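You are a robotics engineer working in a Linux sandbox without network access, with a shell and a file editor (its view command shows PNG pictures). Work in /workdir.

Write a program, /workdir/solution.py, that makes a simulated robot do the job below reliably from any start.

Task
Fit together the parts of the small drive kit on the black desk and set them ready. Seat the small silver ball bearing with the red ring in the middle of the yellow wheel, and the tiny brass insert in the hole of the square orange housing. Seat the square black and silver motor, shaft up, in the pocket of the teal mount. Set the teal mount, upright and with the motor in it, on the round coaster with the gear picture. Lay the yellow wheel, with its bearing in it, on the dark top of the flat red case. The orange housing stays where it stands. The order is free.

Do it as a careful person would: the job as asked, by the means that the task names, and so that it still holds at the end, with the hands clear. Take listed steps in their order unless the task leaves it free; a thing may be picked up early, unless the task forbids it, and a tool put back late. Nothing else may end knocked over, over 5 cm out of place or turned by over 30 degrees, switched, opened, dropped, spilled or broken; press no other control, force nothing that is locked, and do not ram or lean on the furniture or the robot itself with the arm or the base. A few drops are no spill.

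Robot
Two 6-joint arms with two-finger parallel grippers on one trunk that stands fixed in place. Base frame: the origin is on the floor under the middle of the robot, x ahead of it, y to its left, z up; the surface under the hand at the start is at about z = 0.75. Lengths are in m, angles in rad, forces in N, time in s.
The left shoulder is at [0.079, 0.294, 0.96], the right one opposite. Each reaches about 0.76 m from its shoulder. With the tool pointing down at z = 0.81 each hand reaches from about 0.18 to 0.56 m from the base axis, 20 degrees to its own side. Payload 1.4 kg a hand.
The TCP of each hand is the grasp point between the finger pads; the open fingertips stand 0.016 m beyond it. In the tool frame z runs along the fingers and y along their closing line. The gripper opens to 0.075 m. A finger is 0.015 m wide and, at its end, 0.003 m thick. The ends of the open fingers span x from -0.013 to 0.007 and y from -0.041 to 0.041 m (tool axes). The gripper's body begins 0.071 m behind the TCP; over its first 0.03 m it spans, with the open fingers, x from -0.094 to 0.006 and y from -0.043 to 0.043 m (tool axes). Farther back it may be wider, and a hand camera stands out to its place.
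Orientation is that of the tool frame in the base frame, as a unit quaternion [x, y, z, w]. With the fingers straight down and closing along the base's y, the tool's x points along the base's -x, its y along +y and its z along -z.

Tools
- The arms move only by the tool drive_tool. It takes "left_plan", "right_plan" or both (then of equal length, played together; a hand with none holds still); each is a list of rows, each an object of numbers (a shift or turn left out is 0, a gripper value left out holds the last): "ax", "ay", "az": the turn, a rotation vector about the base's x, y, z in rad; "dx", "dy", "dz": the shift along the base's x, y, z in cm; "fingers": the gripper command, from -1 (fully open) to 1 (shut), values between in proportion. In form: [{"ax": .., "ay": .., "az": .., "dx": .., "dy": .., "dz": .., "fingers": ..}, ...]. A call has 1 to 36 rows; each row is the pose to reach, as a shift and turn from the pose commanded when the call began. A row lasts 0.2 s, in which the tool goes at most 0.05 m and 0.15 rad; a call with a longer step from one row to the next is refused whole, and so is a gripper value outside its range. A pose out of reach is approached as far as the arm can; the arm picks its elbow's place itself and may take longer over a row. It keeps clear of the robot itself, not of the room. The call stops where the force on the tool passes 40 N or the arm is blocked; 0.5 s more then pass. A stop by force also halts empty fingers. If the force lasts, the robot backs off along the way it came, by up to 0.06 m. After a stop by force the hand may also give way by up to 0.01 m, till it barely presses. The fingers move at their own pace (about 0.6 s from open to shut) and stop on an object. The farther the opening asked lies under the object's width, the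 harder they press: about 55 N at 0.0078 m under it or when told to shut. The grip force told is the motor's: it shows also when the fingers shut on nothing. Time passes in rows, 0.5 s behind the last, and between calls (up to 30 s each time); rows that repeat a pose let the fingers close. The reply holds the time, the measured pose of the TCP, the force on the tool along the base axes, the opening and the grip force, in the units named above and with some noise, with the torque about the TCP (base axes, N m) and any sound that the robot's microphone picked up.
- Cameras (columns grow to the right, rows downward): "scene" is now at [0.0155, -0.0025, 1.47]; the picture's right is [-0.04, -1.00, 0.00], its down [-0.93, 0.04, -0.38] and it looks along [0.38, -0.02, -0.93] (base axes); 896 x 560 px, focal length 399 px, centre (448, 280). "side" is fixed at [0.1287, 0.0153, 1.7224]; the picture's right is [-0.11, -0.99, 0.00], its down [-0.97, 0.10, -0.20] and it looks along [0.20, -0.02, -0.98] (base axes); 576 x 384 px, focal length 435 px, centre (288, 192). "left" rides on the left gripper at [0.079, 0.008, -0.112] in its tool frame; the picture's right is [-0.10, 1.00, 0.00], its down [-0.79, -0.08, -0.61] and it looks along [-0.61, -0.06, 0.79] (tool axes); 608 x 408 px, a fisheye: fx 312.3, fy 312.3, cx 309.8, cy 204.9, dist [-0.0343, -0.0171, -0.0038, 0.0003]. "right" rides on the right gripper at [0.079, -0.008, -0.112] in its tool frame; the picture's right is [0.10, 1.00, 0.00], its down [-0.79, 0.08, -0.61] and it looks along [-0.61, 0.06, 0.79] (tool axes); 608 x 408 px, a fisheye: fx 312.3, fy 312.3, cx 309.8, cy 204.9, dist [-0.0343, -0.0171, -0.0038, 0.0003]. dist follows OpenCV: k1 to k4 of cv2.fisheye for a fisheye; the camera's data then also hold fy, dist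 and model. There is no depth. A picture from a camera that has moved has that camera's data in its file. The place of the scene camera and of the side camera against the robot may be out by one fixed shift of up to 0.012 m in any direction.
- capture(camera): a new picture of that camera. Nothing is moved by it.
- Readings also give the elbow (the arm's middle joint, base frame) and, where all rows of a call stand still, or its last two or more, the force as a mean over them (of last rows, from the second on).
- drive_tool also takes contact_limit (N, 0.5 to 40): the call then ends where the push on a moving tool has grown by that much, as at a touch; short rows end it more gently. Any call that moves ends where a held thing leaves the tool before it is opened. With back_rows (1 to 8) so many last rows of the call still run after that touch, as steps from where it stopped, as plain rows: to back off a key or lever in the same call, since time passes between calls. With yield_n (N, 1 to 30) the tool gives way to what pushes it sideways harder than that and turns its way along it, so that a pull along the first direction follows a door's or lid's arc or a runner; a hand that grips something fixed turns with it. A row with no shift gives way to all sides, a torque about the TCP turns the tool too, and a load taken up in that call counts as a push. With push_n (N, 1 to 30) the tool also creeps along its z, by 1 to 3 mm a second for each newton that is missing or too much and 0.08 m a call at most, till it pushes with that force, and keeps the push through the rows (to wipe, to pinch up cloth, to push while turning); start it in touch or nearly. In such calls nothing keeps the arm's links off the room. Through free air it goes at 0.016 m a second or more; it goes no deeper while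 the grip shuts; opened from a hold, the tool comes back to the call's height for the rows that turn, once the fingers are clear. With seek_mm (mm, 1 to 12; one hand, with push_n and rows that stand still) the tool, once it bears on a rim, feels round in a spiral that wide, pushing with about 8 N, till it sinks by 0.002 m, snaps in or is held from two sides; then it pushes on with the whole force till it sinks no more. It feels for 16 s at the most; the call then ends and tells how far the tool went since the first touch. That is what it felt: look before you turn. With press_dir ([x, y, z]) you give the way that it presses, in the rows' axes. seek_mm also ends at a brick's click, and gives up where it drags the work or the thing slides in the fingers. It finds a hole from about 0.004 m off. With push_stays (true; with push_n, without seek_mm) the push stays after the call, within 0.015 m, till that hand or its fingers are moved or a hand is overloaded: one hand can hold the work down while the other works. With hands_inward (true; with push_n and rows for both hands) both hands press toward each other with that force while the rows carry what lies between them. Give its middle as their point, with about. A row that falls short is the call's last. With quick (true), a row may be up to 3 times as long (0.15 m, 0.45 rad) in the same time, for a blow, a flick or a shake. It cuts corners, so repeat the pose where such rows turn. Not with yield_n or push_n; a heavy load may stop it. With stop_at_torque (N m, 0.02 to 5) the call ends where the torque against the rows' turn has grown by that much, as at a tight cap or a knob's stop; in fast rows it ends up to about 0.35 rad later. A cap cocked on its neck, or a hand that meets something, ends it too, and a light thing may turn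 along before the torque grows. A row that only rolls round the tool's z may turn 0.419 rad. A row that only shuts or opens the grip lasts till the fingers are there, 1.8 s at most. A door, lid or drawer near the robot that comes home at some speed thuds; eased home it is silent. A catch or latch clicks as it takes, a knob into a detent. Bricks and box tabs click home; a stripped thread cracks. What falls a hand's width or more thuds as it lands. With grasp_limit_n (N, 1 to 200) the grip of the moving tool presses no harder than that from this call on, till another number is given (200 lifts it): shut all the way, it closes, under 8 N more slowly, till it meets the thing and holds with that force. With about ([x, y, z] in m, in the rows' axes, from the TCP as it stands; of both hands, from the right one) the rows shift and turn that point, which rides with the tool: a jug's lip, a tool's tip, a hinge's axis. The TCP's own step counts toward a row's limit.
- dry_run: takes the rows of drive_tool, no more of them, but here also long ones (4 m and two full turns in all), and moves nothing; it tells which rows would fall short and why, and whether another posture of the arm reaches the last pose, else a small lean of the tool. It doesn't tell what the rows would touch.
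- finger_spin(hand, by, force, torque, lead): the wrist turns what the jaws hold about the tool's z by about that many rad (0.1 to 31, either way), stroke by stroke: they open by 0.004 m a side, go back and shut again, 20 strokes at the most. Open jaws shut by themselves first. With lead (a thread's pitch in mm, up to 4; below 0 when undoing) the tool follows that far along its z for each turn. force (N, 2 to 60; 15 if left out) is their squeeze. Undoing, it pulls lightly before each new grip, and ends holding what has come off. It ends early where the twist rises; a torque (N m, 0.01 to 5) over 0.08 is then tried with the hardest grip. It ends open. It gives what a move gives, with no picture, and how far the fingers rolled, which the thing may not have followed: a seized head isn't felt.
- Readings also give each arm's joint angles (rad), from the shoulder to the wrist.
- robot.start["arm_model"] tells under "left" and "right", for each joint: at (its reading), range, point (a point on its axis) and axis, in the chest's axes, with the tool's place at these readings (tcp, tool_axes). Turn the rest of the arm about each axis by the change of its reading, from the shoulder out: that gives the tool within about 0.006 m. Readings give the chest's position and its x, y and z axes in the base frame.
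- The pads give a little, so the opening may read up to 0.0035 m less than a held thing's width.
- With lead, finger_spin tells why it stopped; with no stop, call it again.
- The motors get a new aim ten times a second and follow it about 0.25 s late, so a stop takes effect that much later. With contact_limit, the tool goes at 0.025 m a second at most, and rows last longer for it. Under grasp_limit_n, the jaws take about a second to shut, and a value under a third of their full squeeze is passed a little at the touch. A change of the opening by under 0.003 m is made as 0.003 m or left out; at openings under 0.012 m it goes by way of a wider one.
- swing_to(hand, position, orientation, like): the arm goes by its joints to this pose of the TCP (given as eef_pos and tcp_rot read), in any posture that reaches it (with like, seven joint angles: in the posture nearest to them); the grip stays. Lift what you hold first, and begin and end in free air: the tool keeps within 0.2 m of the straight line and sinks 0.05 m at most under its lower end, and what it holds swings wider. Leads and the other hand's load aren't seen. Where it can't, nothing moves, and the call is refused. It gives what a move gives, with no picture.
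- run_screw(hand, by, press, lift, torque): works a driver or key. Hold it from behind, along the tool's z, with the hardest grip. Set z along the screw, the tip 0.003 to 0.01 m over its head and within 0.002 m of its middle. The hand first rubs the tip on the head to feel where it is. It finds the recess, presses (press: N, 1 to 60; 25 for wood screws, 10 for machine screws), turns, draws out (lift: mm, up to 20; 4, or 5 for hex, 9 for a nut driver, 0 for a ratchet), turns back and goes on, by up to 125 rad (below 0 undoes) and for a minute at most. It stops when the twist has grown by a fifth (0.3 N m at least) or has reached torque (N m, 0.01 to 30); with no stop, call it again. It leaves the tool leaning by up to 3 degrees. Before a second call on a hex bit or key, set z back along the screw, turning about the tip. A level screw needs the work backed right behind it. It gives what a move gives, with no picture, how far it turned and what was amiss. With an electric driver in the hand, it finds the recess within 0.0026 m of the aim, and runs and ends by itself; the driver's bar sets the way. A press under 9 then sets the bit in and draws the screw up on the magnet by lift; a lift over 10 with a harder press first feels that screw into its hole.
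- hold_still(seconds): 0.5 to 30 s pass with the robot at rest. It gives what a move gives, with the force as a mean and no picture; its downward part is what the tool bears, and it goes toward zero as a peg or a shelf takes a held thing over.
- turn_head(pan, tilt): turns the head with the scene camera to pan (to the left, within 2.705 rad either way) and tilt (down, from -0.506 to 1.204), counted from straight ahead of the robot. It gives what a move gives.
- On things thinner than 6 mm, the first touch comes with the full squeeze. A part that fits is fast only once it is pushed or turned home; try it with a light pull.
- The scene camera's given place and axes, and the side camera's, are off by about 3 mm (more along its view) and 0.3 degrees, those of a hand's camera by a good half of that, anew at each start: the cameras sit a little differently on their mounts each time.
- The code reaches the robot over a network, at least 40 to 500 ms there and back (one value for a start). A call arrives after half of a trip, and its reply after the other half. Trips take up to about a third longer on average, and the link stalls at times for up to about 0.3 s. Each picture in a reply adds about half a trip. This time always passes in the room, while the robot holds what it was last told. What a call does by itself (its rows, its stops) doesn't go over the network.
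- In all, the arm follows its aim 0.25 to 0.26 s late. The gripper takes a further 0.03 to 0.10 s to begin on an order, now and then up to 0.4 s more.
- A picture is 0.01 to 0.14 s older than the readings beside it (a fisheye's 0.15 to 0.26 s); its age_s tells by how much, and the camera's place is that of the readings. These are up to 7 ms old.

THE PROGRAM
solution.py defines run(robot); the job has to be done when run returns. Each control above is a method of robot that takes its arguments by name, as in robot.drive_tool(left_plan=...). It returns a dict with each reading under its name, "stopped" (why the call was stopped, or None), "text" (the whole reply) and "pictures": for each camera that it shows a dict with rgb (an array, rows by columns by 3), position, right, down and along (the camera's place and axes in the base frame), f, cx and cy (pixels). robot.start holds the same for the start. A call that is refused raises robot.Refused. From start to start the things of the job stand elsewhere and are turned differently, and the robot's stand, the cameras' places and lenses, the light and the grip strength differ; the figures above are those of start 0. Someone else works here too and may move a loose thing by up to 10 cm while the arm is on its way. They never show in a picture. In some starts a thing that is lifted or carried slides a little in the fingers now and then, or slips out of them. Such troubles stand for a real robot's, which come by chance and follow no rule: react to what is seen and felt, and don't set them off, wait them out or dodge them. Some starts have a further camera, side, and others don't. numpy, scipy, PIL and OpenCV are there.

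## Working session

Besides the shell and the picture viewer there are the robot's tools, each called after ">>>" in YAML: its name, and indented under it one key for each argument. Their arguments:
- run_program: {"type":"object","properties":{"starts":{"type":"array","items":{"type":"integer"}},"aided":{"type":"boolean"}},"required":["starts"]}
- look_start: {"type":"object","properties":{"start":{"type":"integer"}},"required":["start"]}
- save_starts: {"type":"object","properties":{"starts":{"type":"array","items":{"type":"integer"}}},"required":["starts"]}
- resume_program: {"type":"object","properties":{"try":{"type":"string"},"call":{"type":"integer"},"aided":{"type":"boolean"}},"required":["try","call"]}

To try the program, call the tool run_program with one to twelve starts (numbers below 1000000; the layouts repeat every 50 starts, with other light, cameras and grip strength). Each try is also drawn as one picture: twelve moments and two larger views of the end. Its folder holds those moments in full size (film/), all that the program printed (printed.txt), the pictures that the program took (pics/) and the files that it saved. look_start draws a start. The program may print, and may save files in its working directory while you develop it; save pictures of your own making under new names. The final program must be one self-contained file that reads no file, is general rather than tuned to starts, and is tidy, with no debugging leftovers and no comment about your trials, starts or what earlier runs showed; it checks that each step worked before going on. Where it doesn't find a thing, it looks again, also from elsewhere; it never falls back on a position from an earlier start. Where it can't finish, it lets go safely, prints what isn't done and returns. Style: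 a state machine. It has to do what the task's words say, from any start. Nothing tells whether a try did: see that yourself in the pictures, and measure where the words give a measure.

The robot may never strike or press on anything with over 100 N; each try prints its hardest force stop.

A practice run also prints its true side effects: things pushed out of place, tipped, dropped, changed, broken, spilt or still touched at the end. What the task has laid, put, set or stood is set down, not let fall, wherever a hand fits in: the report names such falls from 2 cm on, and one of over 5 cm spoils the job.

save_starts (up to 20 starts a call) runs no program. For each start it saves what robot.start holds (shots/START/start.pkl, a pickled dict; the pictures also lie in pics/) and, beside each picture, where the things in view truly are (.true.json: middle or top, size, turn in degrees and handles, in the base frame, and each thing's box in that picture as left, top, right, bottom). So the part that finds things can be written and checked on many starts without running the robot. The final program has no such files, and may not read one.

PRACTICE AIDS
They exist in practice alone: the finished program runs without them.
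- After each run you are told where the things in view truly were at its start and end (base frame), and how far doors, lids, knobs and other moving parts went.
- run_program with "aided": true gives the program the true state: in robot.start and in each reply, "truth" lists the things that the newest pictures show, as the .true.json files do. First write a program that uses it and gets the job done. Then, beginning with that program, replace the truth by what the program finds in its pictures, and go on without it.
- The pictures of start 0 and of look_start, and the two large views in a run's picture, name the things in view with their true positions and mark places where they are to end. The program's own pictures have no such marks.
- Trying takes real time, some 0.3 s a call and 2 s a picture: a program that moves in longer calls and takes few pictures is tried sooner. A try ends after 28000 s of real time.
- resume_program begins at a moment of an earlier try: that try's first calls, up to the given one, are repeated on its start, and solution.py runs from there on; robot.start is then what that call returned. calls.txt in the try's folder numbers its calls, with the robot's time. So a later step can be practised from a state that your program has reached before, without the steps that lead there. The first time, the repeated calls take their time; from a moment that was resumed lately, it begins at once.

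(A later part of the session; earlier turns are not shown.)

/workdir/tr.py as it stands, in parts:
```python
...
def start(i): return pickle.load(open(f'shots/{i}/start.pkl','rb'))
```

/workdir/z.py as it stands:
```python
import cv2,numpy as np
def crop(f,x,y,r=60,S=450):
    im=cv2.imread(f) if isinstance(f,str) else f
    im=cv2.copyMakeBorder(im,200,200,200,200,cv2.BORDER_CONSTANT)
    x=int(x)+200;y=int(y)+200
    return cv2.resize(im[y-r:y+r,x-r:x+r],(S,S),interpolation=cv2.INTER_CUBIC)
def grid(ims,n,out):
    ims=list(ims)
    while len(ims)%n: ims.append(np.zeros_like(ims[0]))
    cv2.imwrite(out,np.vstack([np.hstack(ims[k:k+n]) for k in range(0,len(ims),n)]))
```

View /workdir/v/a.png

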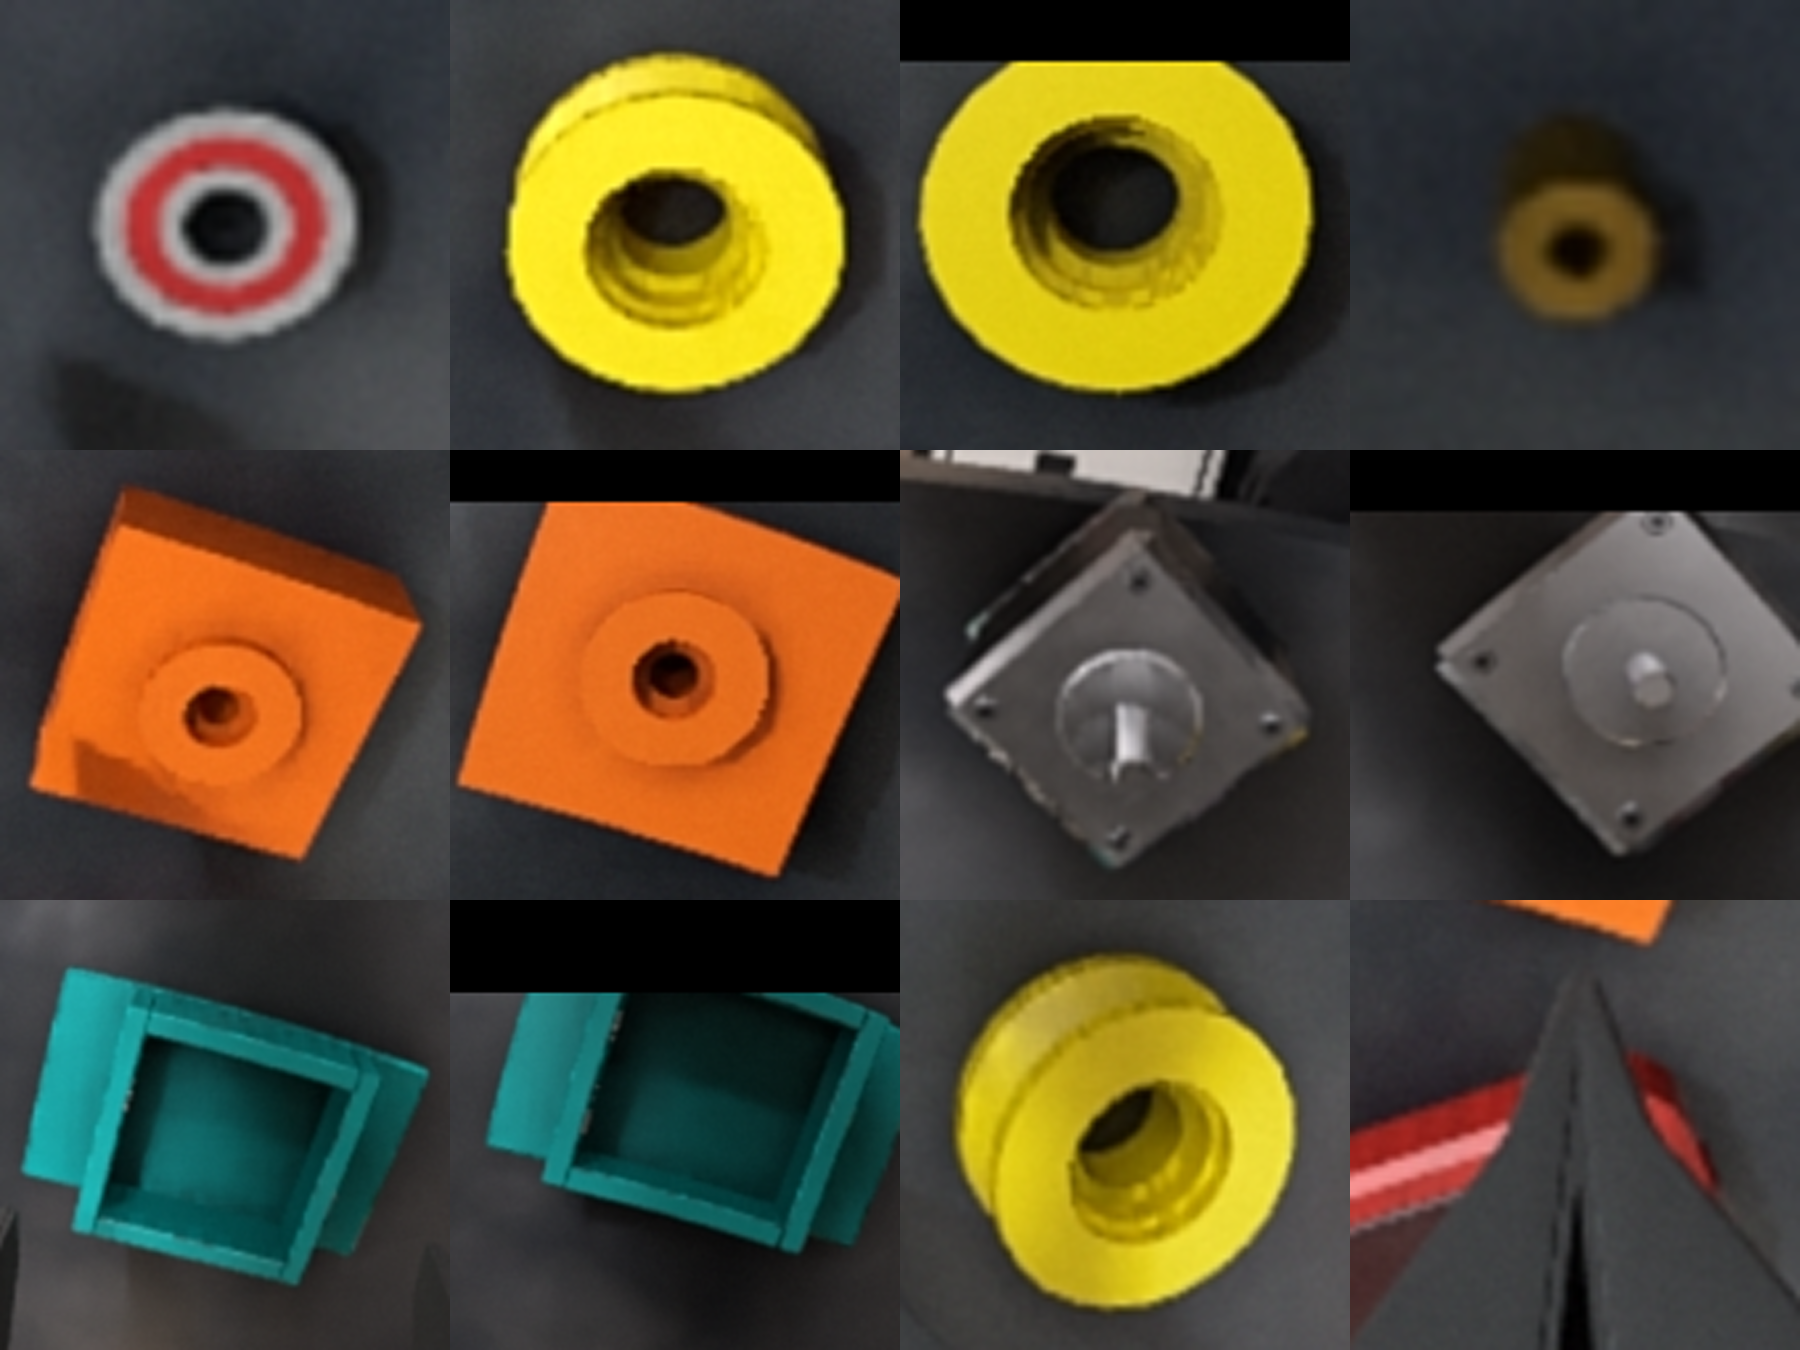

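```bash
cd /workdir; cat > kin.py <<'E'
import numpy as np, math
from scipy.spatial.transform import Rotation as Rot
def rotv(w):
    t=math.sqrt(w[0]*w[0]+w[1]*w[1]+w[2]*w[2])
    K=np.array([[0,-w[2],w[1]],[w[2],0,-w[0]],[-w[1],w[0],0]],float)
    if t<1e-9: return np.eye(3)+K
    return np.eye(3)+math.sin(t)/t*K+(1-math.cos(t))/t/t*K@K
def logr(R): return Rot.from_matrix(R).as_rotvec()
DOWN=np.diag([-1.,1,-1])
def tool(yaw,tilt): return rotv([0,0,yaw])@rotv([0,-tilt,0])@DOWN
J6=[0,1,3,4,5,6]
class Kin:
    def __init__(s,start,h):
        m=start['arm_model'][h]; C=np.array(start['chest position'])
        s.at=np.array(m['at'])[J6]; s.rng=np.array(m['range'])[J6]
        s.pt=np.array(m['point'])[J6]+C; s.ax=np.array(m['axis'])[J6]; s.ax/=np.linalg.norm(s.ax,axis=1)[:,None]
        s.p0=np.array(m['tcp'])+C; s.R0=Rot.from_matrix(np.array(m['tool_axes']).T).as_matrix()
    def fk(s,q):
        R=np.eye(3); t=np.zeros(3); P=[];A=[]
        for i in range(6):
            P.append(R@s.pt[i]+t); A.append(R@s.ax[i])
            Ri=rotv(s.ax[i]*(q[i]-s.at[i])); t=t+R@(s.pt[i]-Ri@s.pt[i]); R=R@Ri
        p=R@s.p0+t; P=np.array(P);A=np.array(A)
        return p,R@s.R0,np.vstack([np.cross(A,p-P).T,A.T]),P
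    def ik(s,p,R,q=None,n=40):
        q=s.at.copy() if q is None else np.array(q,float)
        for _ in range(n):
            pp,RR,J,_=s.fk(q); e=np.r_[p-pp,logr(R@RR.T)*0.2]; J=J*np.array([1,1,1,.2,.2,.2])[:,None]
            if np.linalg.norm(e)<1e-5: break
            d=J.T@np.linalg.solve(J@J.T+(1e-6+0.02*e@e)*np.eye(6),e)
            d*=min(1,0.4/np.abs(d).max())
            q=np.clip(q+d,s.rng[:,0],s.rng[:,1])
        return q,np.linalg.norm(e)
E
python3 -c "
from kin import *; from tr import *
s=start(0); L=pickle.load(open('runs/003_start0/log.pkl','rb'))
K={h:Kin(s,h) for h in ('left','right')}
for o in L[::5]:
  for h in K:
    q=np.array(o[h+'_joint angles'])[J6]; p,R,J,P=K[h].fk(q)
    print(h,q,np.round((p-o[h+'_eef_pos'])*1000,1),np.round(np.degrees(logr(R@Rot.from_quat(o[h+'_tcp_rot']).as_matrix().T)),2))
k=K['left']
for t in (-30,-15,0,10,20,25,30,35,40,45):
  out=[]
  for y in (0,30,45,60,90,115):
    ok=[]
    for r in np.arange(0.15,0.75,0.005):
        q,e=k.ik(np.array([0.06+r,0.3,0.77]),tool(np.radians(y),np.radians(t)))
        if e<1e-4 and q[2]>0.4: ok.append(r)
    out.append('%.3f-%.3f'%(min(ok),max(ok)) if ok else 'none')
  print(t,out)
"

```

```text
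left [0.3   0.26  1.585 1.299 1.574 0.3  ] [-0.   0.6 -0. ] [-0.02  0.07 -0.  ]
right [-0.175  0.072  1.871  1.201  1.576 -0.173] [0.2 0.2 0. ] [-0.04  0.07  0.11]Traceback (most recent call last):
  File "<string>", line 7, in <module>
    q=np.array(o[h+'_joint angles'])[J6]; p,R,J,P=K[h].fk(q)
               ~^^^^^^^^^^^^^^^^^^^
KeyError: 'left_joint angles'
```

```bash
cd /workdir; python3 -c "
from kin import *; from tr import *
s=start(0); L=pickle.load(open('runs/003_start0/log.pkl','rb'))
print([o for o in L if 'left_joint angles' not in o][0].keys())
L=[o for o in L if 'left_joint angles' in o]
K={h:Kin(s,h) for h in ('left','right')}
for o in L[::5]:
  for h in K:
    q=np.array(o[h+'_joint angles'])[J6]; p,R,J,P=K[h].fk(q)
    print(h,q,np.round((p-o[h+'_eef_pos'])*1000,1),np.round(np.degrees(logr(R@Rot.from_quat(o[h+'_tcp_rot']).as_matrix().T)),2))
print([ (o['right_joint angles']) for o in L[-4:]])
k=K['left']
for t in (-30,-15,0,10,20,25,30,35,40,45):
  out=[]
  for y in (0,30,45,60,90,115):
    ok=[]
    for r in np.arange(0.15,0.75,0.005):
        q,e=k.ik(np.array([0.06+r,0.3,0.77]),tool(np.radians(y),np.radians(t)))
        if e<1e-4 and q[2]>0.4: ok.append(r)
    out.append('%.3f-%.3f'%(min(ok),max(ok)) if ok else 'none')
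  print(t,out)
"

```

```text
dict_keys(['stopped', 'text', 'taken', 'truth', 'pictures'])
left [0.3   0.26  1.585 1.299 1.574 0.3  ] [-0.   0.6 -0. ] [-0.02  0.07 -0.  ]
right [-0.175  0.072  1.871  1.201  1.576 -0.173] [0.2 0.2 0. ] [-0.04  0.07  0.11]
left [0.565 0.735 1.208 1.192 1.569 0.564] [-0.1  0.3 -0.4] [0.05 0.08 0.06]
right [-0.176  0.072  1.873  1.201  1.576 -0.173] [-0.3  0.1 -0.3] [-0.02  0.18  0.06]
left [0.726 1.033 1.005 1.087 1.567 0.723] [0.3 0.1 0.3] [ 0.01  0.   -0.06]
right [-0.176  0.07   1.873  1.201  1.576 -0.173] [-0.3  0.1  0.2] [-0.04  0.07  0.06]
left [0.284 0.955 1.084 1.093 1.574 0.286] [ 0.4 -0.   0.3] [ 0.02 -0.12 -0.  ]
right [-0.176  0.07   1.873  1.201  1.576 -0.173] [-0.2  0.1  0.2] [-0.04  0.07  0.06]
left [-0.18   0.038  1.911  1.183  1.58  -0.178] [0.5 0.6 0.4] [ 0.04 -0.11  0.  ]
right [-0.176  0.07   1.873  1.199  1.576 -0.173] [0.3 0.  0.1] [-0.06 -0.04  0.06]
left [-0.18   0.038  1.913  1.183  1.58  -0.178] [0.5 0.5 0.1] [0.02 0.01 0.  ]
right [0.415 0.597 1.351 1.182 1.567 0.419] [ 0.4 -0.2  0. ] [ 0.01 -0.06 -0.11]
left [-0.18   0.038  1.915  1.183  1.58  -0.178] [ 0.1  0.4 -0.2] [0.12 0.   0.  ]
right [0.485 1.058 0.888 1.197 1.567 0.48 ] [-0.1  0.4 -0. ] [-0.07 -0.06  0.06]
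[[0.48, 1.058, 0.0, 0.557, 1.496, 1.567, 0.476], [0.485, 1.058, 0.0, 0.888, 1.197, 1.567, 0.48], [0.463, 1.307, 0.0, 0.351, 1.45, 1.567, 0.463], [0.511, 0.883, 0.0, 0.892, 1.363, 1.566, 0.506]]
-30 ['0.150-0.350', '0.150-0.370', '0.150-0.395', '0.150-0.430', '0.150-0.510', '0.150-0.580']
-15 ['0.150-0.425', '0.150-0.440', '0.150-0.450', '0.150-0.470', '0.150-0.520', '0.150-0.565']
0 ['0.150-0.485', '0.150-0.490', '0.150-0.500', '0.150-0.505', '0.150-0.530', '0.150-0.545']
10 ['0.150-0.530', '0.150-0.530', '0.150-0.530', '0.150-0.530', '0.150-0.530', '0.150-0.530']
20 ['0.150-0.570', '0.150-0.565', '0.150-0.560', '0.150-0.550', '0.150-0.530', 'none']
25 ['0.155-0.590', '0.150-0.585', '0.150-0.575', '0.150-0.560', '0.150-0.525', 'none']
30 ['0.180-0.615', '0.160-0.600', '0.150-0.590', '0.150-0.570', '0.150-0.525', 'none']
35 ['0.205-0.635', '0.180-0.620', '0.150-0.600', '0.150-0.580', '0.150-0.520', 'none']
40 ['0.225-0.655', '0.200-0.635', '0.155-0.615', '0.150-0.585', '0.180-0.515', 'none']
45 ['0.245-0.670', '0.215-0.650', '0.160-0.630', '0.150-0.595', '0.235-0.510', 'none']
```

```bash
cd /workdir; cat > dev.py <<'E'
import pickle
class Dev:
    def __init__(s,robot):
        s.robot=robot; r=s.r=robot.start
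        s.cmd={h:[np.array(r[h+'_eef_pos']),Rot.from_quat(r[h+'_tcp_rot']).as_matrix()] for h in ('left','right')}
        s.K={h:Kin(r,h) for h in s.cmd}
        s.log=[dict(kind='start',o=r)]
        s.T={t['name']:t for t in r.get('truth',[])}
    def go(s,h,p,R=None,f=None,hold=1,tag='',step=0.03,**kw):
        p=np.array(p,float)
        if R is None: R=s.cmd[h][1]
        q,e=s.K[h].ik(p,R)
        if e>1e-4 or q[2]<0.35: print('unreachable',h,p); return None
        d=p-s.cmd[h][0]; w=logr(R@s.cmd[h][1].T)
        n=max(1,math.ceil(np.linalg.norm(d)/step),math.ceil(np.linalg.norm(w)/0.12))
        rows=[]
        for k in list(range(1,n+1))+[n]*hold:
            t=k/n
            row=dict(dx=d[0]*t*100,dy=d[1]*t*100,dz=d[2]*t*100,ax=w[0]*t,ay=w[1]*t,az=w[2]*t)
            if f is not None: row['fingers']=f
            rows.append(row)
        o=s.r=s.robot.drive_tool(**{h+'_plan':rows},**kw)
        s.cmd[h]=[p,R]
        if o['stopped']: print('STOP',o['stopped'])
        s.log.append(dict(kind='go',h=h,p=p,R=R,o=o,tag=tag))
        return o
    def cap(s,c,tag=''):
        o=s.robot.capture(camera=c); s.log.append(dict(kind='cap',c=c,o=o,r=s.r,tag=tag))
        for t in o.get('truth',[]): s.T[t['name']]=t
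        return o
    def save(s): pickle.dump(s.log,open('log.pkl','wb'))
E
cat > e1.py <<'E'
def run(robot):
    D=Dev(robot)
    D.go('right',[0.25,-0.42,0.98],tool(0,0)); D.go('left',[0.25,0.42,0.98],tool(0,0))
    D.r=robot.turn_head(pan=0,tilt=1.05); D.cap('scene','park'); 
    if 'side' in robot.start['pictures']: D.cap('side','park')
    rng=np.random.default_rng(int(robot.start['left_eef_pos'][0]*1e4))
    for h,names in (('left',['ball bearing','idler wheel','threaded insert','sensor housing','memory card case']),('right',['stepper motor','motor mount','coaster'])):
        sg=1 if h=='left' else -1
        for n in names:
            if n not in D.T: continue
            c=np.array(D.T[n]['centre']); rad=math.hypot(c[0]-.06,c[1]-.3*sg); az=math.atan2(c[1]-.3*sg,c[0]-.06)
            for k in range(3 if h=='left' else 5):
                tilt=max(0.0,(rad-0.42)*3.2) if k else max(0.2,(rad-0.42)*3.2)
                R=tool(az*0.7+rng.uniform(-.6,.6)*(1 if tilt<0.3 else 0.3),min(tilt,0.6))
                p=c+[rng.uniform(-.02,.01),rng.uniform(-.02,.02),0]; p[2]=[0.9,0.84,0.80,0.83,0.82][k]+(0.04 if n=='stepper motor' and k else 0)+(0.02 if tilt>0.3 and k else 0)
                if k==0: D.go(h,[*D.cmd[h][0][:2],max(0.87,D.cmd[h][0][2])])
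                if D.go(h,p,R,hold=2): D.cap(h,n)
        D.go(h,[*D.cmd[h][0][:2],0.87])
        D.go(h,[0.25,0.42*sg,0.98],tool(0,0))
    D.save()
E
cat > e2.py <<'E'
def run(robot):
    D=Dev(robot)
    D.go('right',[0.25,-0.42,0.98],tool(0,0))
    p0=np.array([0.40,0.12,0.83]); R0=tool(-0.3,0)
    D.go('left',p0,R0)
    seq=[1.5,3,4.5,6,7.5,9,7.5,6,4.5,3,1.5,0,-1.5,-3,-4.5,-6,-7.5,-9,-7.5,-6,-4.5,-3,-1.5,0]
    for a in range(3):
        for v in seq:
            p=p0.copy(); p[a]+=v/1000
            D.go('left',p,R0,hold=0,tag='sweep%d'%a)
            if v in (9,0,-9): D.cap('left','sweep%d'%a)
    for i in range(3): D.r=robot.hold_still(seconds=2); print(D.r['left_eef_pos'])
    D.go('left',[0.33,0.02,0.92],tool(0,0),f=0.4)
    D.go('right',[0.25,-0.25,0.98],tool(0.8,0.3))
    D.go('right',[0.30,-0.16,0.96],tool(1.2,0.3),hold=2); D.cap('right','finger')
    D.go('right',[0.30,-0.10,0.99],tool(1.3,0.4),hold=2); D.cap('right','finger')
    D.r=robot.turn_head(pan=0,tilt=1.05); D.cap('scene','finger')
    D.go('left',[0.33,0.02,0.92],tool(-0.5,0),f=-1,hold=4);D.cap('right','finger');D.cap('scene','finger')
    D.save()
E
cat kin.py dev.py e2.py > solution.py
```

```text
(no output)
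```

>>> run_program:
  starts: [0]
  aided: true

```text
start 0: the program ran to its end; ended at 88 s after 100 calls; force stops 0; side effects: none; picture: runs/004_start0/film.png
truly, at the start (base frame, m): ball bearing middle [0.307, 0.181, 0.753], turned -134.0 degrees; idler wheel middle [0.394, 0.058, 0.758], turned -68.0 degrees; threaded insert middle [0.384, -0.027, 0.754], turned 162.0 degrees; sensor housing middle [0.429, 0.165, 0.762], turned -29.0 degrees; stepper motor middle [0.264, -0.134, 0.78], turned -129.0 degrees; motor mount middle [0.402, -0.131, 0.762], turned -97.0 degrees; coaster middle [0.5, -0.02, 0.754], turned 0.0 degrees; memory card case middle [0.54, 0.12, 0.76], turned 102.0 degrees; mouse mat middle [0.432, 0.42, 0.751], turned -48.0 degrees; computer mouse middle [0.47, 0.46, 0.771], turned -40.0 degrees; moon lamp middle [0.685, -0.135, 0.893], turned -60.0 degrees; marker pen middle [0.678, 0.077, 0.845], turned 0.0 degrees; marker pen middle [0.678, 0.043, 0.835], turned 0.0 degrees; marker pen middle [0.712, 0.077, 0.85], turned 0.0 degrees; upright monitor power button middle [0.72, 0.208, 0.809], slid to -0.0 (shut 0.0, open 0.002); pen cup middle [0.695, 0.06, 0.802], turned 0.0 degrees
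truly, at the end (base frame, m): ball bearing middle [0.307, 0.181, 0.753], turned -134.0 degrees; idler wheel middle [0.318, 0.122, 0.758], turned -67.0 degrees; threaded insert middle [0.384, -0.027, 0.754], turned 162.0 degrees; sensor housing middle [0.429, 0.165, 0.762], turned -29.0 degrees; stepper motor middle [0.264, -0.134, 0.78], turned -129.0 degrees; motor mount middle [0.402, -0.131, 0.762], turned -97.0 degrees; coaster middle [0.5, -0.02, 0.754], turned 0.0 degrees; memory card case middle [0.54, 0.12, 0.76], turned 102.0 degrees; marker pen middle [0.678, 0.043, 0.835], turned 0.0 degrees; marker pen middle [0.678, 0.077, 0.845], turned 0.0 degrees; moon lamp power button middle [0.638, -0.162, 0.806], slid to -0.0 (shut 0.0, open 0.002); pen cup middle [0.695, 0.06, 0.802], turned 0.0 degrees; moon lamp middle [0.685, -0.135, 0.893], turned -60.0 degrees; marker pen middle [0.712, 0.043, 0.84], turned 0.0 degrees; marker pen middle [0.712, 0.077, 0.85], turned 0.0 degrees; mouse mat middle [0.432, 0.42, 0.751], turned -48.0 degrees
truly, parts that move: upright monitor power button slides from 0 (shut) to 2 (open) mm: -0 at the start, -0 to -0 on the way, -0 at the end; small printer print head slides from -135 (shut) to 5 (open) mm: 0 at the start, 0 to 0 on the way, 0 at the end; small printer arm slides from -112 (shut) to 80 (open) mm: -0.3 at the start, -0.3 to -0.3 on the way, -0.3 at the end; moon lamp power button slides from 0 (shut) to 2 (open) mm: -0 at the start, -0 to -0 on the way, -0 at the end
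[0.3977, 0.12, 0.8265]
[0.3979, 0.1199, 0.8266]
[0.398, 0.1198, 0.8267]
```

```bash
cd /workdir; python3 -c "
from kin import *; import pickle
np.set_printoptions(precision=1,suppress=True,linewidth=200,floatmode='fixed')
L=pickle.load(open('runs/004_start0/log.pkl','rb')); k=Kin(L[0]['o'],'left')
for e in L:
    if e['kind']=='go' and e['tag'].startswith('sweep'):
        o=e['o']; qc,_=k.ik(e['p'],e['R']); q=np.array(o['left_joint angles'])[J6]
        p0=np.array([.4,.12,.83])
        print(e['tag'][-1],(e['p']-p0)*1000,(o['left_eef_pos']-p0)*1000,np.round((q-qc)*1000).astype(int),o['left_wrist_force'],o['clock'])
import cv2
from z import *
ims=[e['o']['pictures'][e['c']]['rgb'][...,::-1] for e in L if e['kind']=='cap' and e['tag']=='finger']
grid([cv2.resize(i if i.shape[0]<500 else i[0:408,140:748],(912,612),interpolation=cv2.INTER_CUBIC) for i in ims],2,'v/a.png')
"

```

```text
0 [1.5 0.0 0.0] [1.0 1.1 3.0] [-3 -7  2  7  2  4] [-4.6, 3.1, 0.3] 6.0
0 [3.0 0.0 0.0] [2.1 0.6 2.3] [-1 -7  4  3  2  6] [-5.7, 1.6, -0.6] 6.8
0 [4.5 0.0 0.0] [3.5 0.6 2.4] [ -1 -10   5   1   2   5] [-4.6, 1.2, -0.6] 7.7
0 [6.0 0.0 0.0] [ 5.6 -0.2  1.5] [ 1 -7  2  1  2  6] [-6.0, 2.4, 0.8] 8.5
0 [7.5 0.0 0.0] [ 7.3 -0.9  2.3] [ 2 -7  2  1  2  7] [-4.2, 2.2, -0.1] 9.3
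0 [9.0 0.0 0.0] [ 7.5 -0.9  2.8] [  4 -11   5   2   2   7] [-6.2, 2.9, -0.2] 10.1
0 [7.5 0.0 0.0] [ 7.5 -1.3  3.0] [ 2 -6 -3  5  2  5] [0.9, -0.5, -0.1] 11.2
0 [6.0 0.0 0.0] [ 7.6 -1.6  2.7] [  1  -1 -12   8   2   4] [3.1, -1.7, 0.4] 12.0
0 [4.5 0.0 0.0] [ 5.9 -0.7  1.1] [ -1   4 -12   8   2   2] [1.1, -1.4, 1.9] 12.8
0 [3.0 0.0 0.0] [ 3.6 -0.3 -0.5] [ -1   9 -11  10   2   3] [3.2, -1.3, 0.2] 13.7
0 [1.5 0.0 0.0] [ 1.6  0.9 -2.3] [ -3  14 -12  11   2   1] [3.6, -1.1, -0.8] 14.5
0 [0.0 0.0 0.0] [ 0.2  1.1 -3.0] [ -2  17 -14  10   2   0] [4.5, -1.4, -1.0] 15.3
0 [-1.5  0.0  0.0] [-1.1  1.7 -4.1] [ -4  20 -14   9   2  -2] [5.3, -1.1, -0.7] 16.3
0 [-3.0  0.0  0.0] [-2.6  1.6 -4.4] [ -4  20 -13  10   2  -4] [4.0, -1.4, -0.9] 17.2
0 [-4.5  0.0  0.0] [-3.9  1.6 -4.2] [ -4  20 -15   9   2  -4] [7.6, -2.6, -1.2] 18.0
0 [-6.0  0.0  0.0] [-5.8  1.6 -4.2] [ -4  19 -13  10   2  -4] [6.8, -2.4, -0.5] 18.8
0 [-7.5  0.0  0.0] [-7.2  1.8 -4.1] [ -3  19 -13   9   2  -3] [4.7, -1.7, 0.1] 19.7
0 [-9.0  0.0  0.0] [-9.0  2.4 -4.0] [-5 17 -9  8  2 -5] [4.5, -2.0, 0.0] 20.5
0 [-7.5  0.0  0.0] [-9.1  2.5 -4.1] [-3 12 -1  6  2 -3] [0.7, 0.5, -1.5] 21.5
0 [-6.0  0.0  0.0] [-9.0  2.6 -4.0] [-2  7  6  3  2 -2] [-1.1, 0.5, -1.7] 22.4
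0 [-4.5  0.0  0.0] [-6.2  2.0 -1.7] [-4  4  4  2  2  0] [-1.6, 0.9, -1.0] 23.2
0 [-3.0  0.0  0.0] [-4.8  1.3 -0.6] [-1 -1  6  1  2  1] [-3.1, 2.1, -1.3] 24.0
0 [-1.5  0.0  0.0] [-2.5  0.3  1.3] [ 1 -6  4  2  2  3] [-3.9, 1.7, -1.2] 24.8
0 [0.0 0.0 0.0] [-0.4 -0.3  2.6] [ 1 -8  0  3  2  5] [-5.6, 2.6, -0.4] 25.7
1 [0.0 1.5 0.0] [-0.1  0.2  2.7] [ 3 -6 -2  4  2  6] [-2.5, 0.1, -0.3] 26.7
1 [0.0 3.0 0.0] [0.3 0.6 2.9] [ 4 -3 -7  6  2  7] [-1.7, 0.5, 0.6] 27.5
1 [0.0 4.5 0.0] [0.8 1.7 2.5] [  5  -1 -11   6   2   9] [1.3, -1.6, 1.2] 28.3
1 [0.0 6.0 0.0] [1.2 3.3 2.5] [  3   2 -13  10   2   8] [0.9, -2.1, 0.7] 29.2
1 [0.0 7.5 0.0] [-0.6  5.7  0.4] [ 4  3 -8  7  2  8] [0.8, -1.4, 0.0] 30.0
1 [0.0 9.0 0.0] [0.0 7.4 0.2] [  3   7 -12   9   2   7] [1.3, -1.1, -0.6] 30.8
1 [0.0 7.5 0.0] [-0.3  7.3  0.0] [ 1  4 -8  7  2  4] [-1.7, 0.7, 0.0] 31.8
1 [0.0 6.0 0.0] [-0.5  6.0  0.4] [ 1  1 -3  6  2  1] [3.3, -0.7, -0.7] 32.7
1 [0.0 4.5 0.0] [-0.7  5.8  0.2] [-2 -1  1  4  2 -2] [-2.2, 1.7, 0.1] 33.5
1 [0.0 3.0 0.0] [0.0 5.1 0.9] [-5 -3  0  4  2 -5] [-3.6, 2.7, -0.5] 34.3
1 [0.0 1.5 0.0] [0.8 3.6 1.8] [-4 -6  0  4  2 -4] [-4.9, 1.8, 0.2] 35.1
1 [0.0 0.0 0.0] [0.6 1.9 1.9] [-4 -6  2  2  2 -4] [-3.3, 2.0, 0.1] 36.0
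1 [ 0.0 -1.5  0.0] [0.7 0.8 1.9] [-6 -9  3  2  2 -6] [-4.9, 3.1, 0.1] 37.0
1 [ 0.0 -3.0  0.0] [ 0.7 -0.7  2.4] [-6 -7  2  2  2 -6] [-3.9, 2.4, 0.0] 37.8
1 [ 0.0 -4.5  0.0] [-0.2 -2.5  2.0] [ -5 -10   6   0   2  -5] [-4.4, 2.9, 0.1] 38.6
1 [ 0.0 -6.0  0.0] [-0.3 -3.7  1.1] [-5 -7  8 -2  2 -5] [-3.6, 2.3, 0.6] 39.5
1 [ 0.0 -7.5  0.0] [-0.1 -5.9  2.0] [-4 -8  6  1  2 -4] [-4.6, 2.9, 0.7] 40.3
1 [ 0.0 -9.0  0.0] [ 0.0 -7.3  2.3] [ -4 -10   5   1   2  -4] [-3.1, 3.1, -0.2] 41.2
1 [ 0.0 -7.5  0.0] [ 0.3 -7.0  2.2] [-2 -7  1  1  2 -2] [-3.0, 0.4, 0.8] 42.2
1 [ 0.0 -6.0  0.0] [ 0.6 -6.5  2.2] [-1 -4 -4  5  2  1] [-2.4, 1.1, 0.5] 43.1
1 [ 0.0 -4.5  0.0] [ 1.1 -6.1  2.1] [ 2 -2 -8  5  2  4] [1.9, -0.7, 1.2] 43.9
1 [ 0.0 -3.0  0.0] [ 1.0 -5.1  2.1] [  3   1 -12   7   2   5] [1.9, -1.3, -0.1] 44.8
1 [ 0.0 -1.5  0.0] [-1.0 -3.0  0.2] [ 3  3 -6  6  2  6] [1.7, -1.5, 0.5] 45.6
1 [0.0 0.0 0.0] [-1.0 -1.7 -0.5] [ 5  6 -7  7  2  7] [3.3, -2.9, 0.1] 46.4
2 [0.0 0.0 1.5] [-1.0 -1.6 -0.4] [ 5  8 -4  3  2  7] [3.1, -2.1, 1.2] 47.4
2 [0.0 0.0 3.0] [-1.1 -1.5 -0.4] [ 3 10 -2 -2  2  7] [2.0, -1.6, 0.0] 48.3
2 [0.0 0.0 4.5] [-2.1  0.0  0.0] [ 3 12  1  2  2  5] [-0.2, -0.7, -1.3] 49.1
2 [0.0 0.0 6.0] [-2.5  0.2  0.3] [ 3 13  4 -2  2  5] [1.6, -1.7, -1.0] 50.0
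2 [0.0 0.0 7.5] [-4.0  0.8  1.0] [ 3 15  6  0  2  5] [0.0, -1.1, -3.1] 50.8
2 [0.0 0.0 9.0] [-4.3  1.2  1.8] [ 3 17  7 -1  2  5] [0.3, -0.2, -2.1] 51.6
2 [0.0 0.0 7.5] [-4.2  0.9  1.7] [ 3 15  4  4  2  5] [1.3, -0.8, -1.8] 52.6
2 [0.0 0.0 6.0] [-3.9  1.3  1.7] [ 1 13  1  9  2  5] [-1.3, 1.0, -1.8] 53.5
2 [0.0 0.0 4.5] [-2.7  0.6  1.2] [ 1 11 -2  9  2  5] [1.5, -0.3, -1.3] 54.3
2 [0.0 0.0 3.0] [-2.2  0.2  1.0] [ 1  9 -5 10  2  5] [1.3, -0.7, -0.3] 55.1
2 [0.0 0.0 1.5] [-1.0  0.0  0.9] [ 1  7 -5 10  2  5] [2.1, -2.0, -0.6] 56.0
2 [0.0 0.0 0.0] [-0.3 -0.6  0.6] [ 1  5 -8 10  2  5] [2.0, -0.9, 0.0] 56.8
2 [ 0.0  0.0 -1.5] [ 0.3 -1.0 -0.3] [  1   3 -10   8   2   5] [2.0, -1.0, 0.2] 57.8
2 [ 0.0  0.0 -3.0] [ 0.4 -1.1 -0.4] [  1   1 -12  12   2   5] [0.9, 0.0, -0.5] 58.6
2 [ 0.0  0.0 -4.5] [ 1.0 -1.6 -1.4] [ 3 -2 -9  8  2  5] [1.1, -0.1, 0.0] 59.4
2 [ 0.0  0.0 -6.0] [ 0.6 -2.2 -2.4] [ 3 -4 -8  8  2  5] [2.4, -1.7, 1.7] 60.3
2 [ 0.0  0.0 -7.5] [ 1.7 -1.9 -2.6] [  1  -6 -13  10   2   5] [0.1, -0.3, 1.6] 61.1
2 [ 0.0  0.0 -9.0] [ 1.7 -1.5 -4.8] [ 1 -5 -9  8  2  5] [-2.6, 1.3, 1.1] 61.9
2 [ 0.0  0.0 -7.5] [ 1.5 -1.4 -4.9] [ 1 -3 -7  3  2  5] [0.5, -0.8, 1.1] 62.9
2 [ 0.0  0.0 -6.0] [ 1.0 -1.3 -4.7] [ 1 -1 -4  0  2  5] [-0.6, -0.9, 0.8] 63.8
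2 [ 0.0  0.0 -4.5] [-0.1 -1.6 -4.7] [ 3  1 -2  1  2  5] [-4.6, 2.4, 0.0] 64.6
2 [ 0.0  0.0 -3.0] [-0.2 -0.5 -4.5] [ 1  4  1 -2  2  5] [-5.3, 1.8, -0.5] 65.4
2 [ 0.0  0.0 -1.5] [-1.9  0.0 -4.1] [1 6 3 1 2 5] [-3.0, 1.0, -1.7] 66.2
2 [0.0 0.0 0.0] [-2.5  0.0 -3.7] [3 8 4 0 2 5] [-3.0, 0.7, -1.0] 67.1
```

View /workdir/v/a.png

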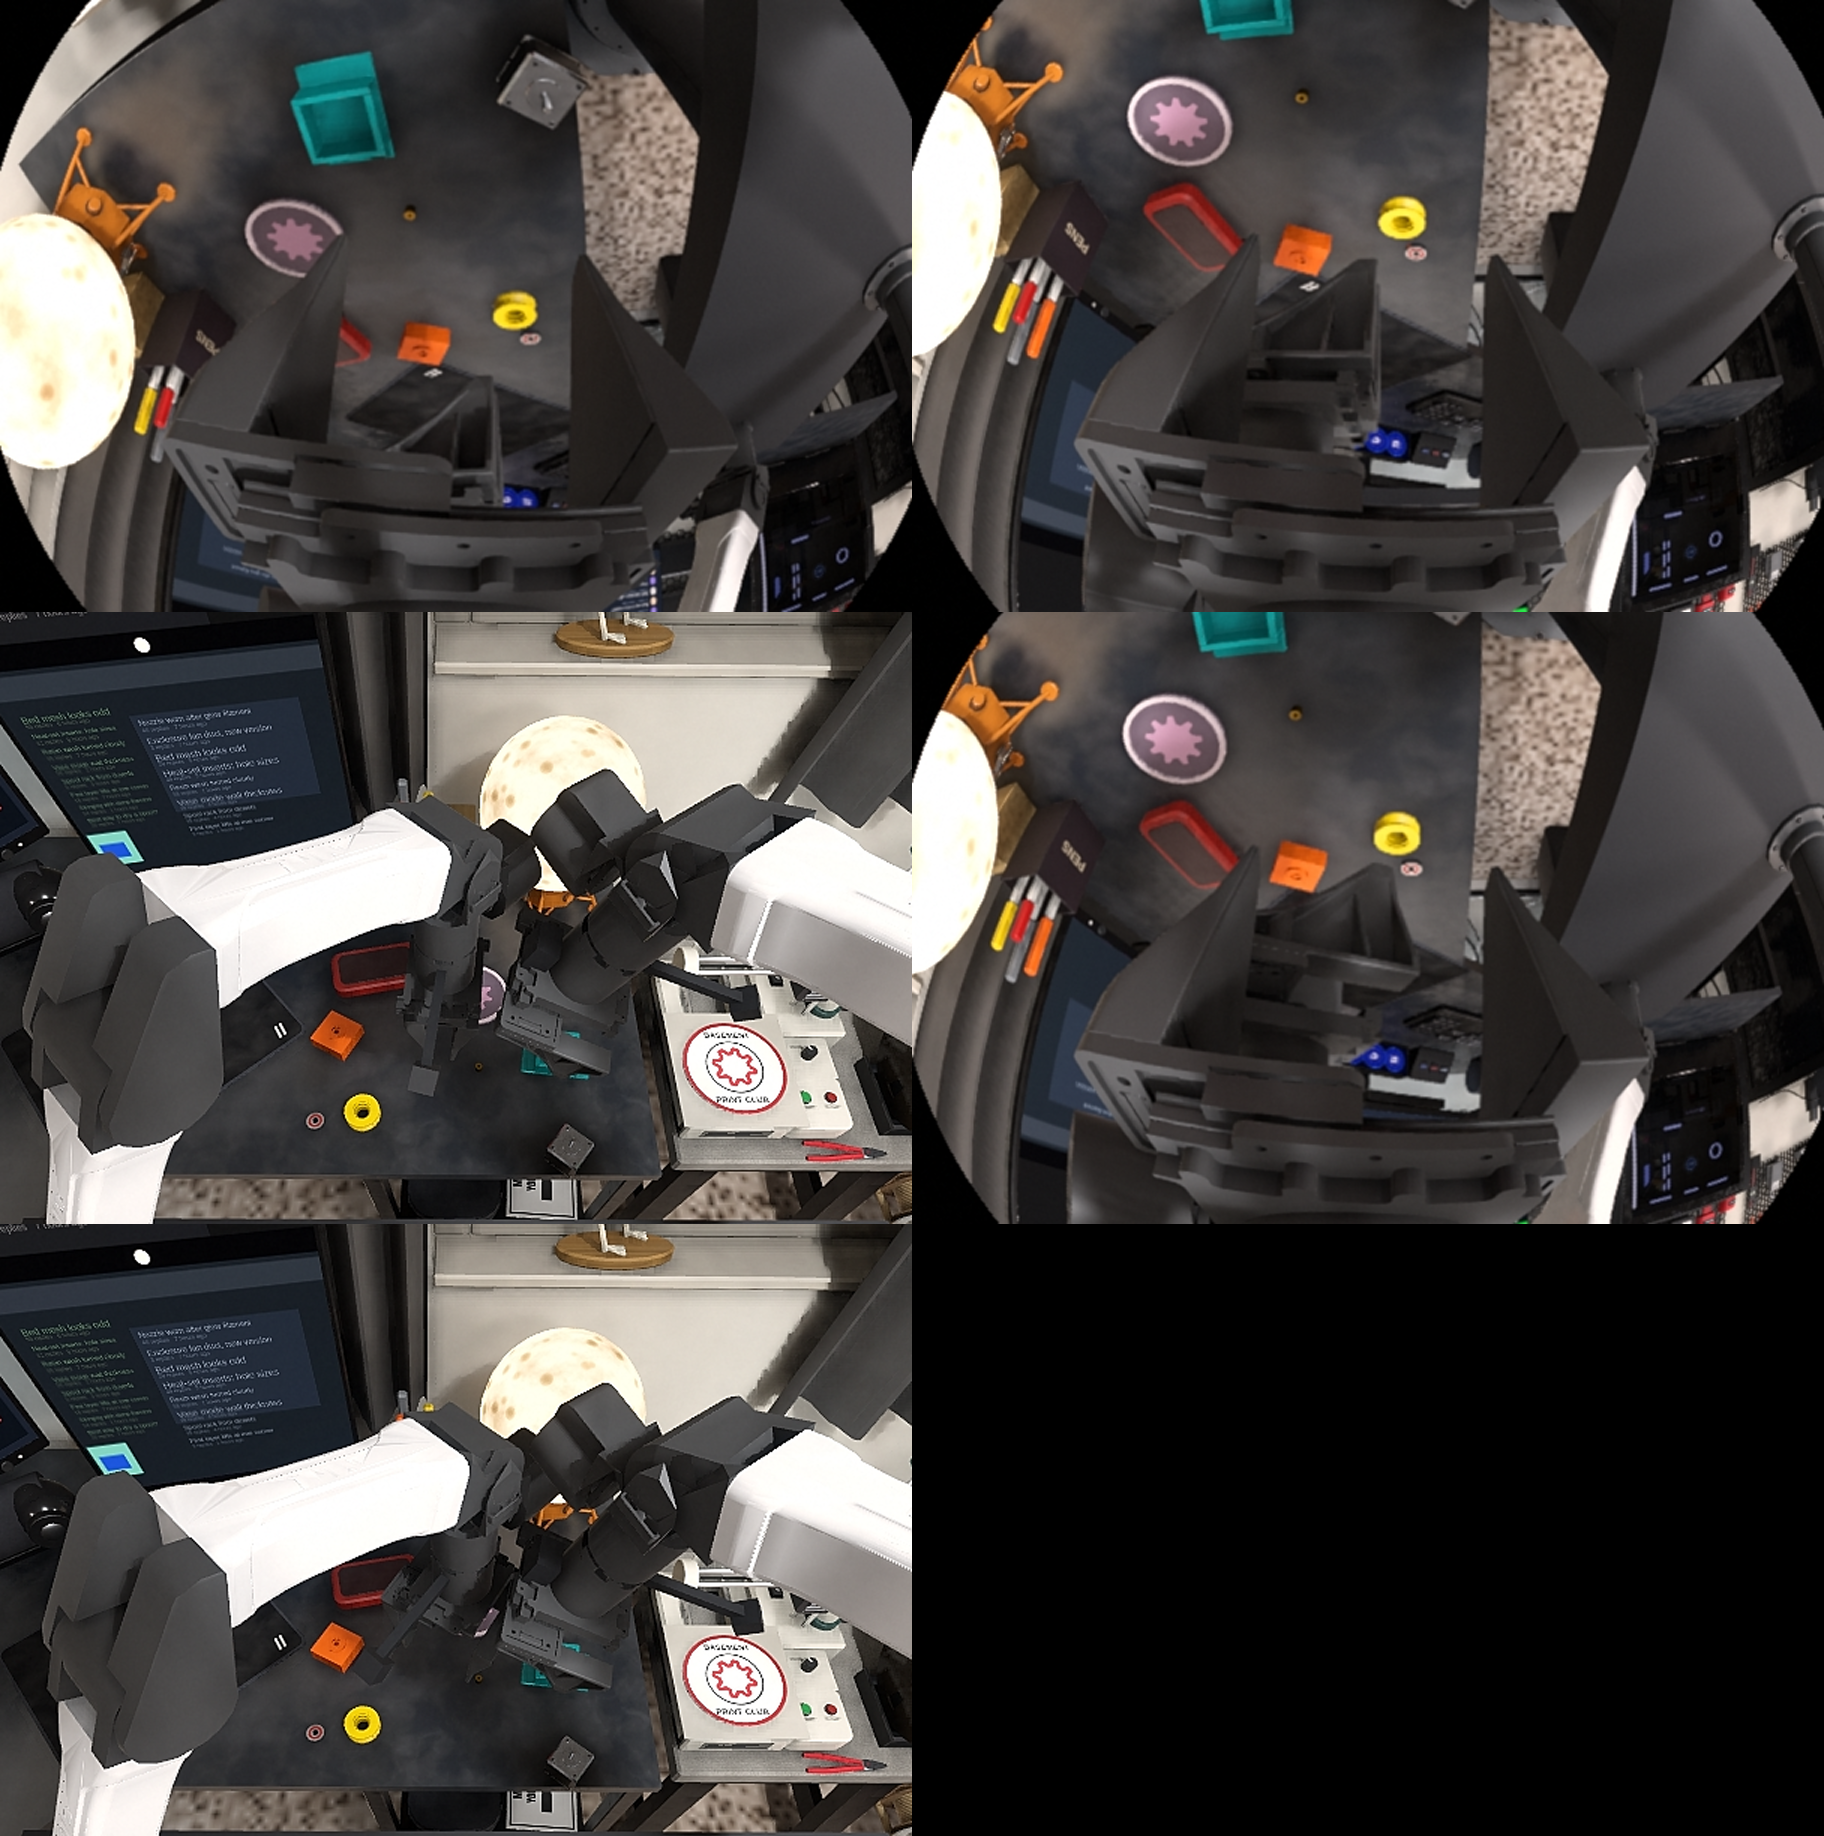

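```bash
cd /workdir; cat kin.py dev.py e1.py > solution.py
```

```text
(no output)
```

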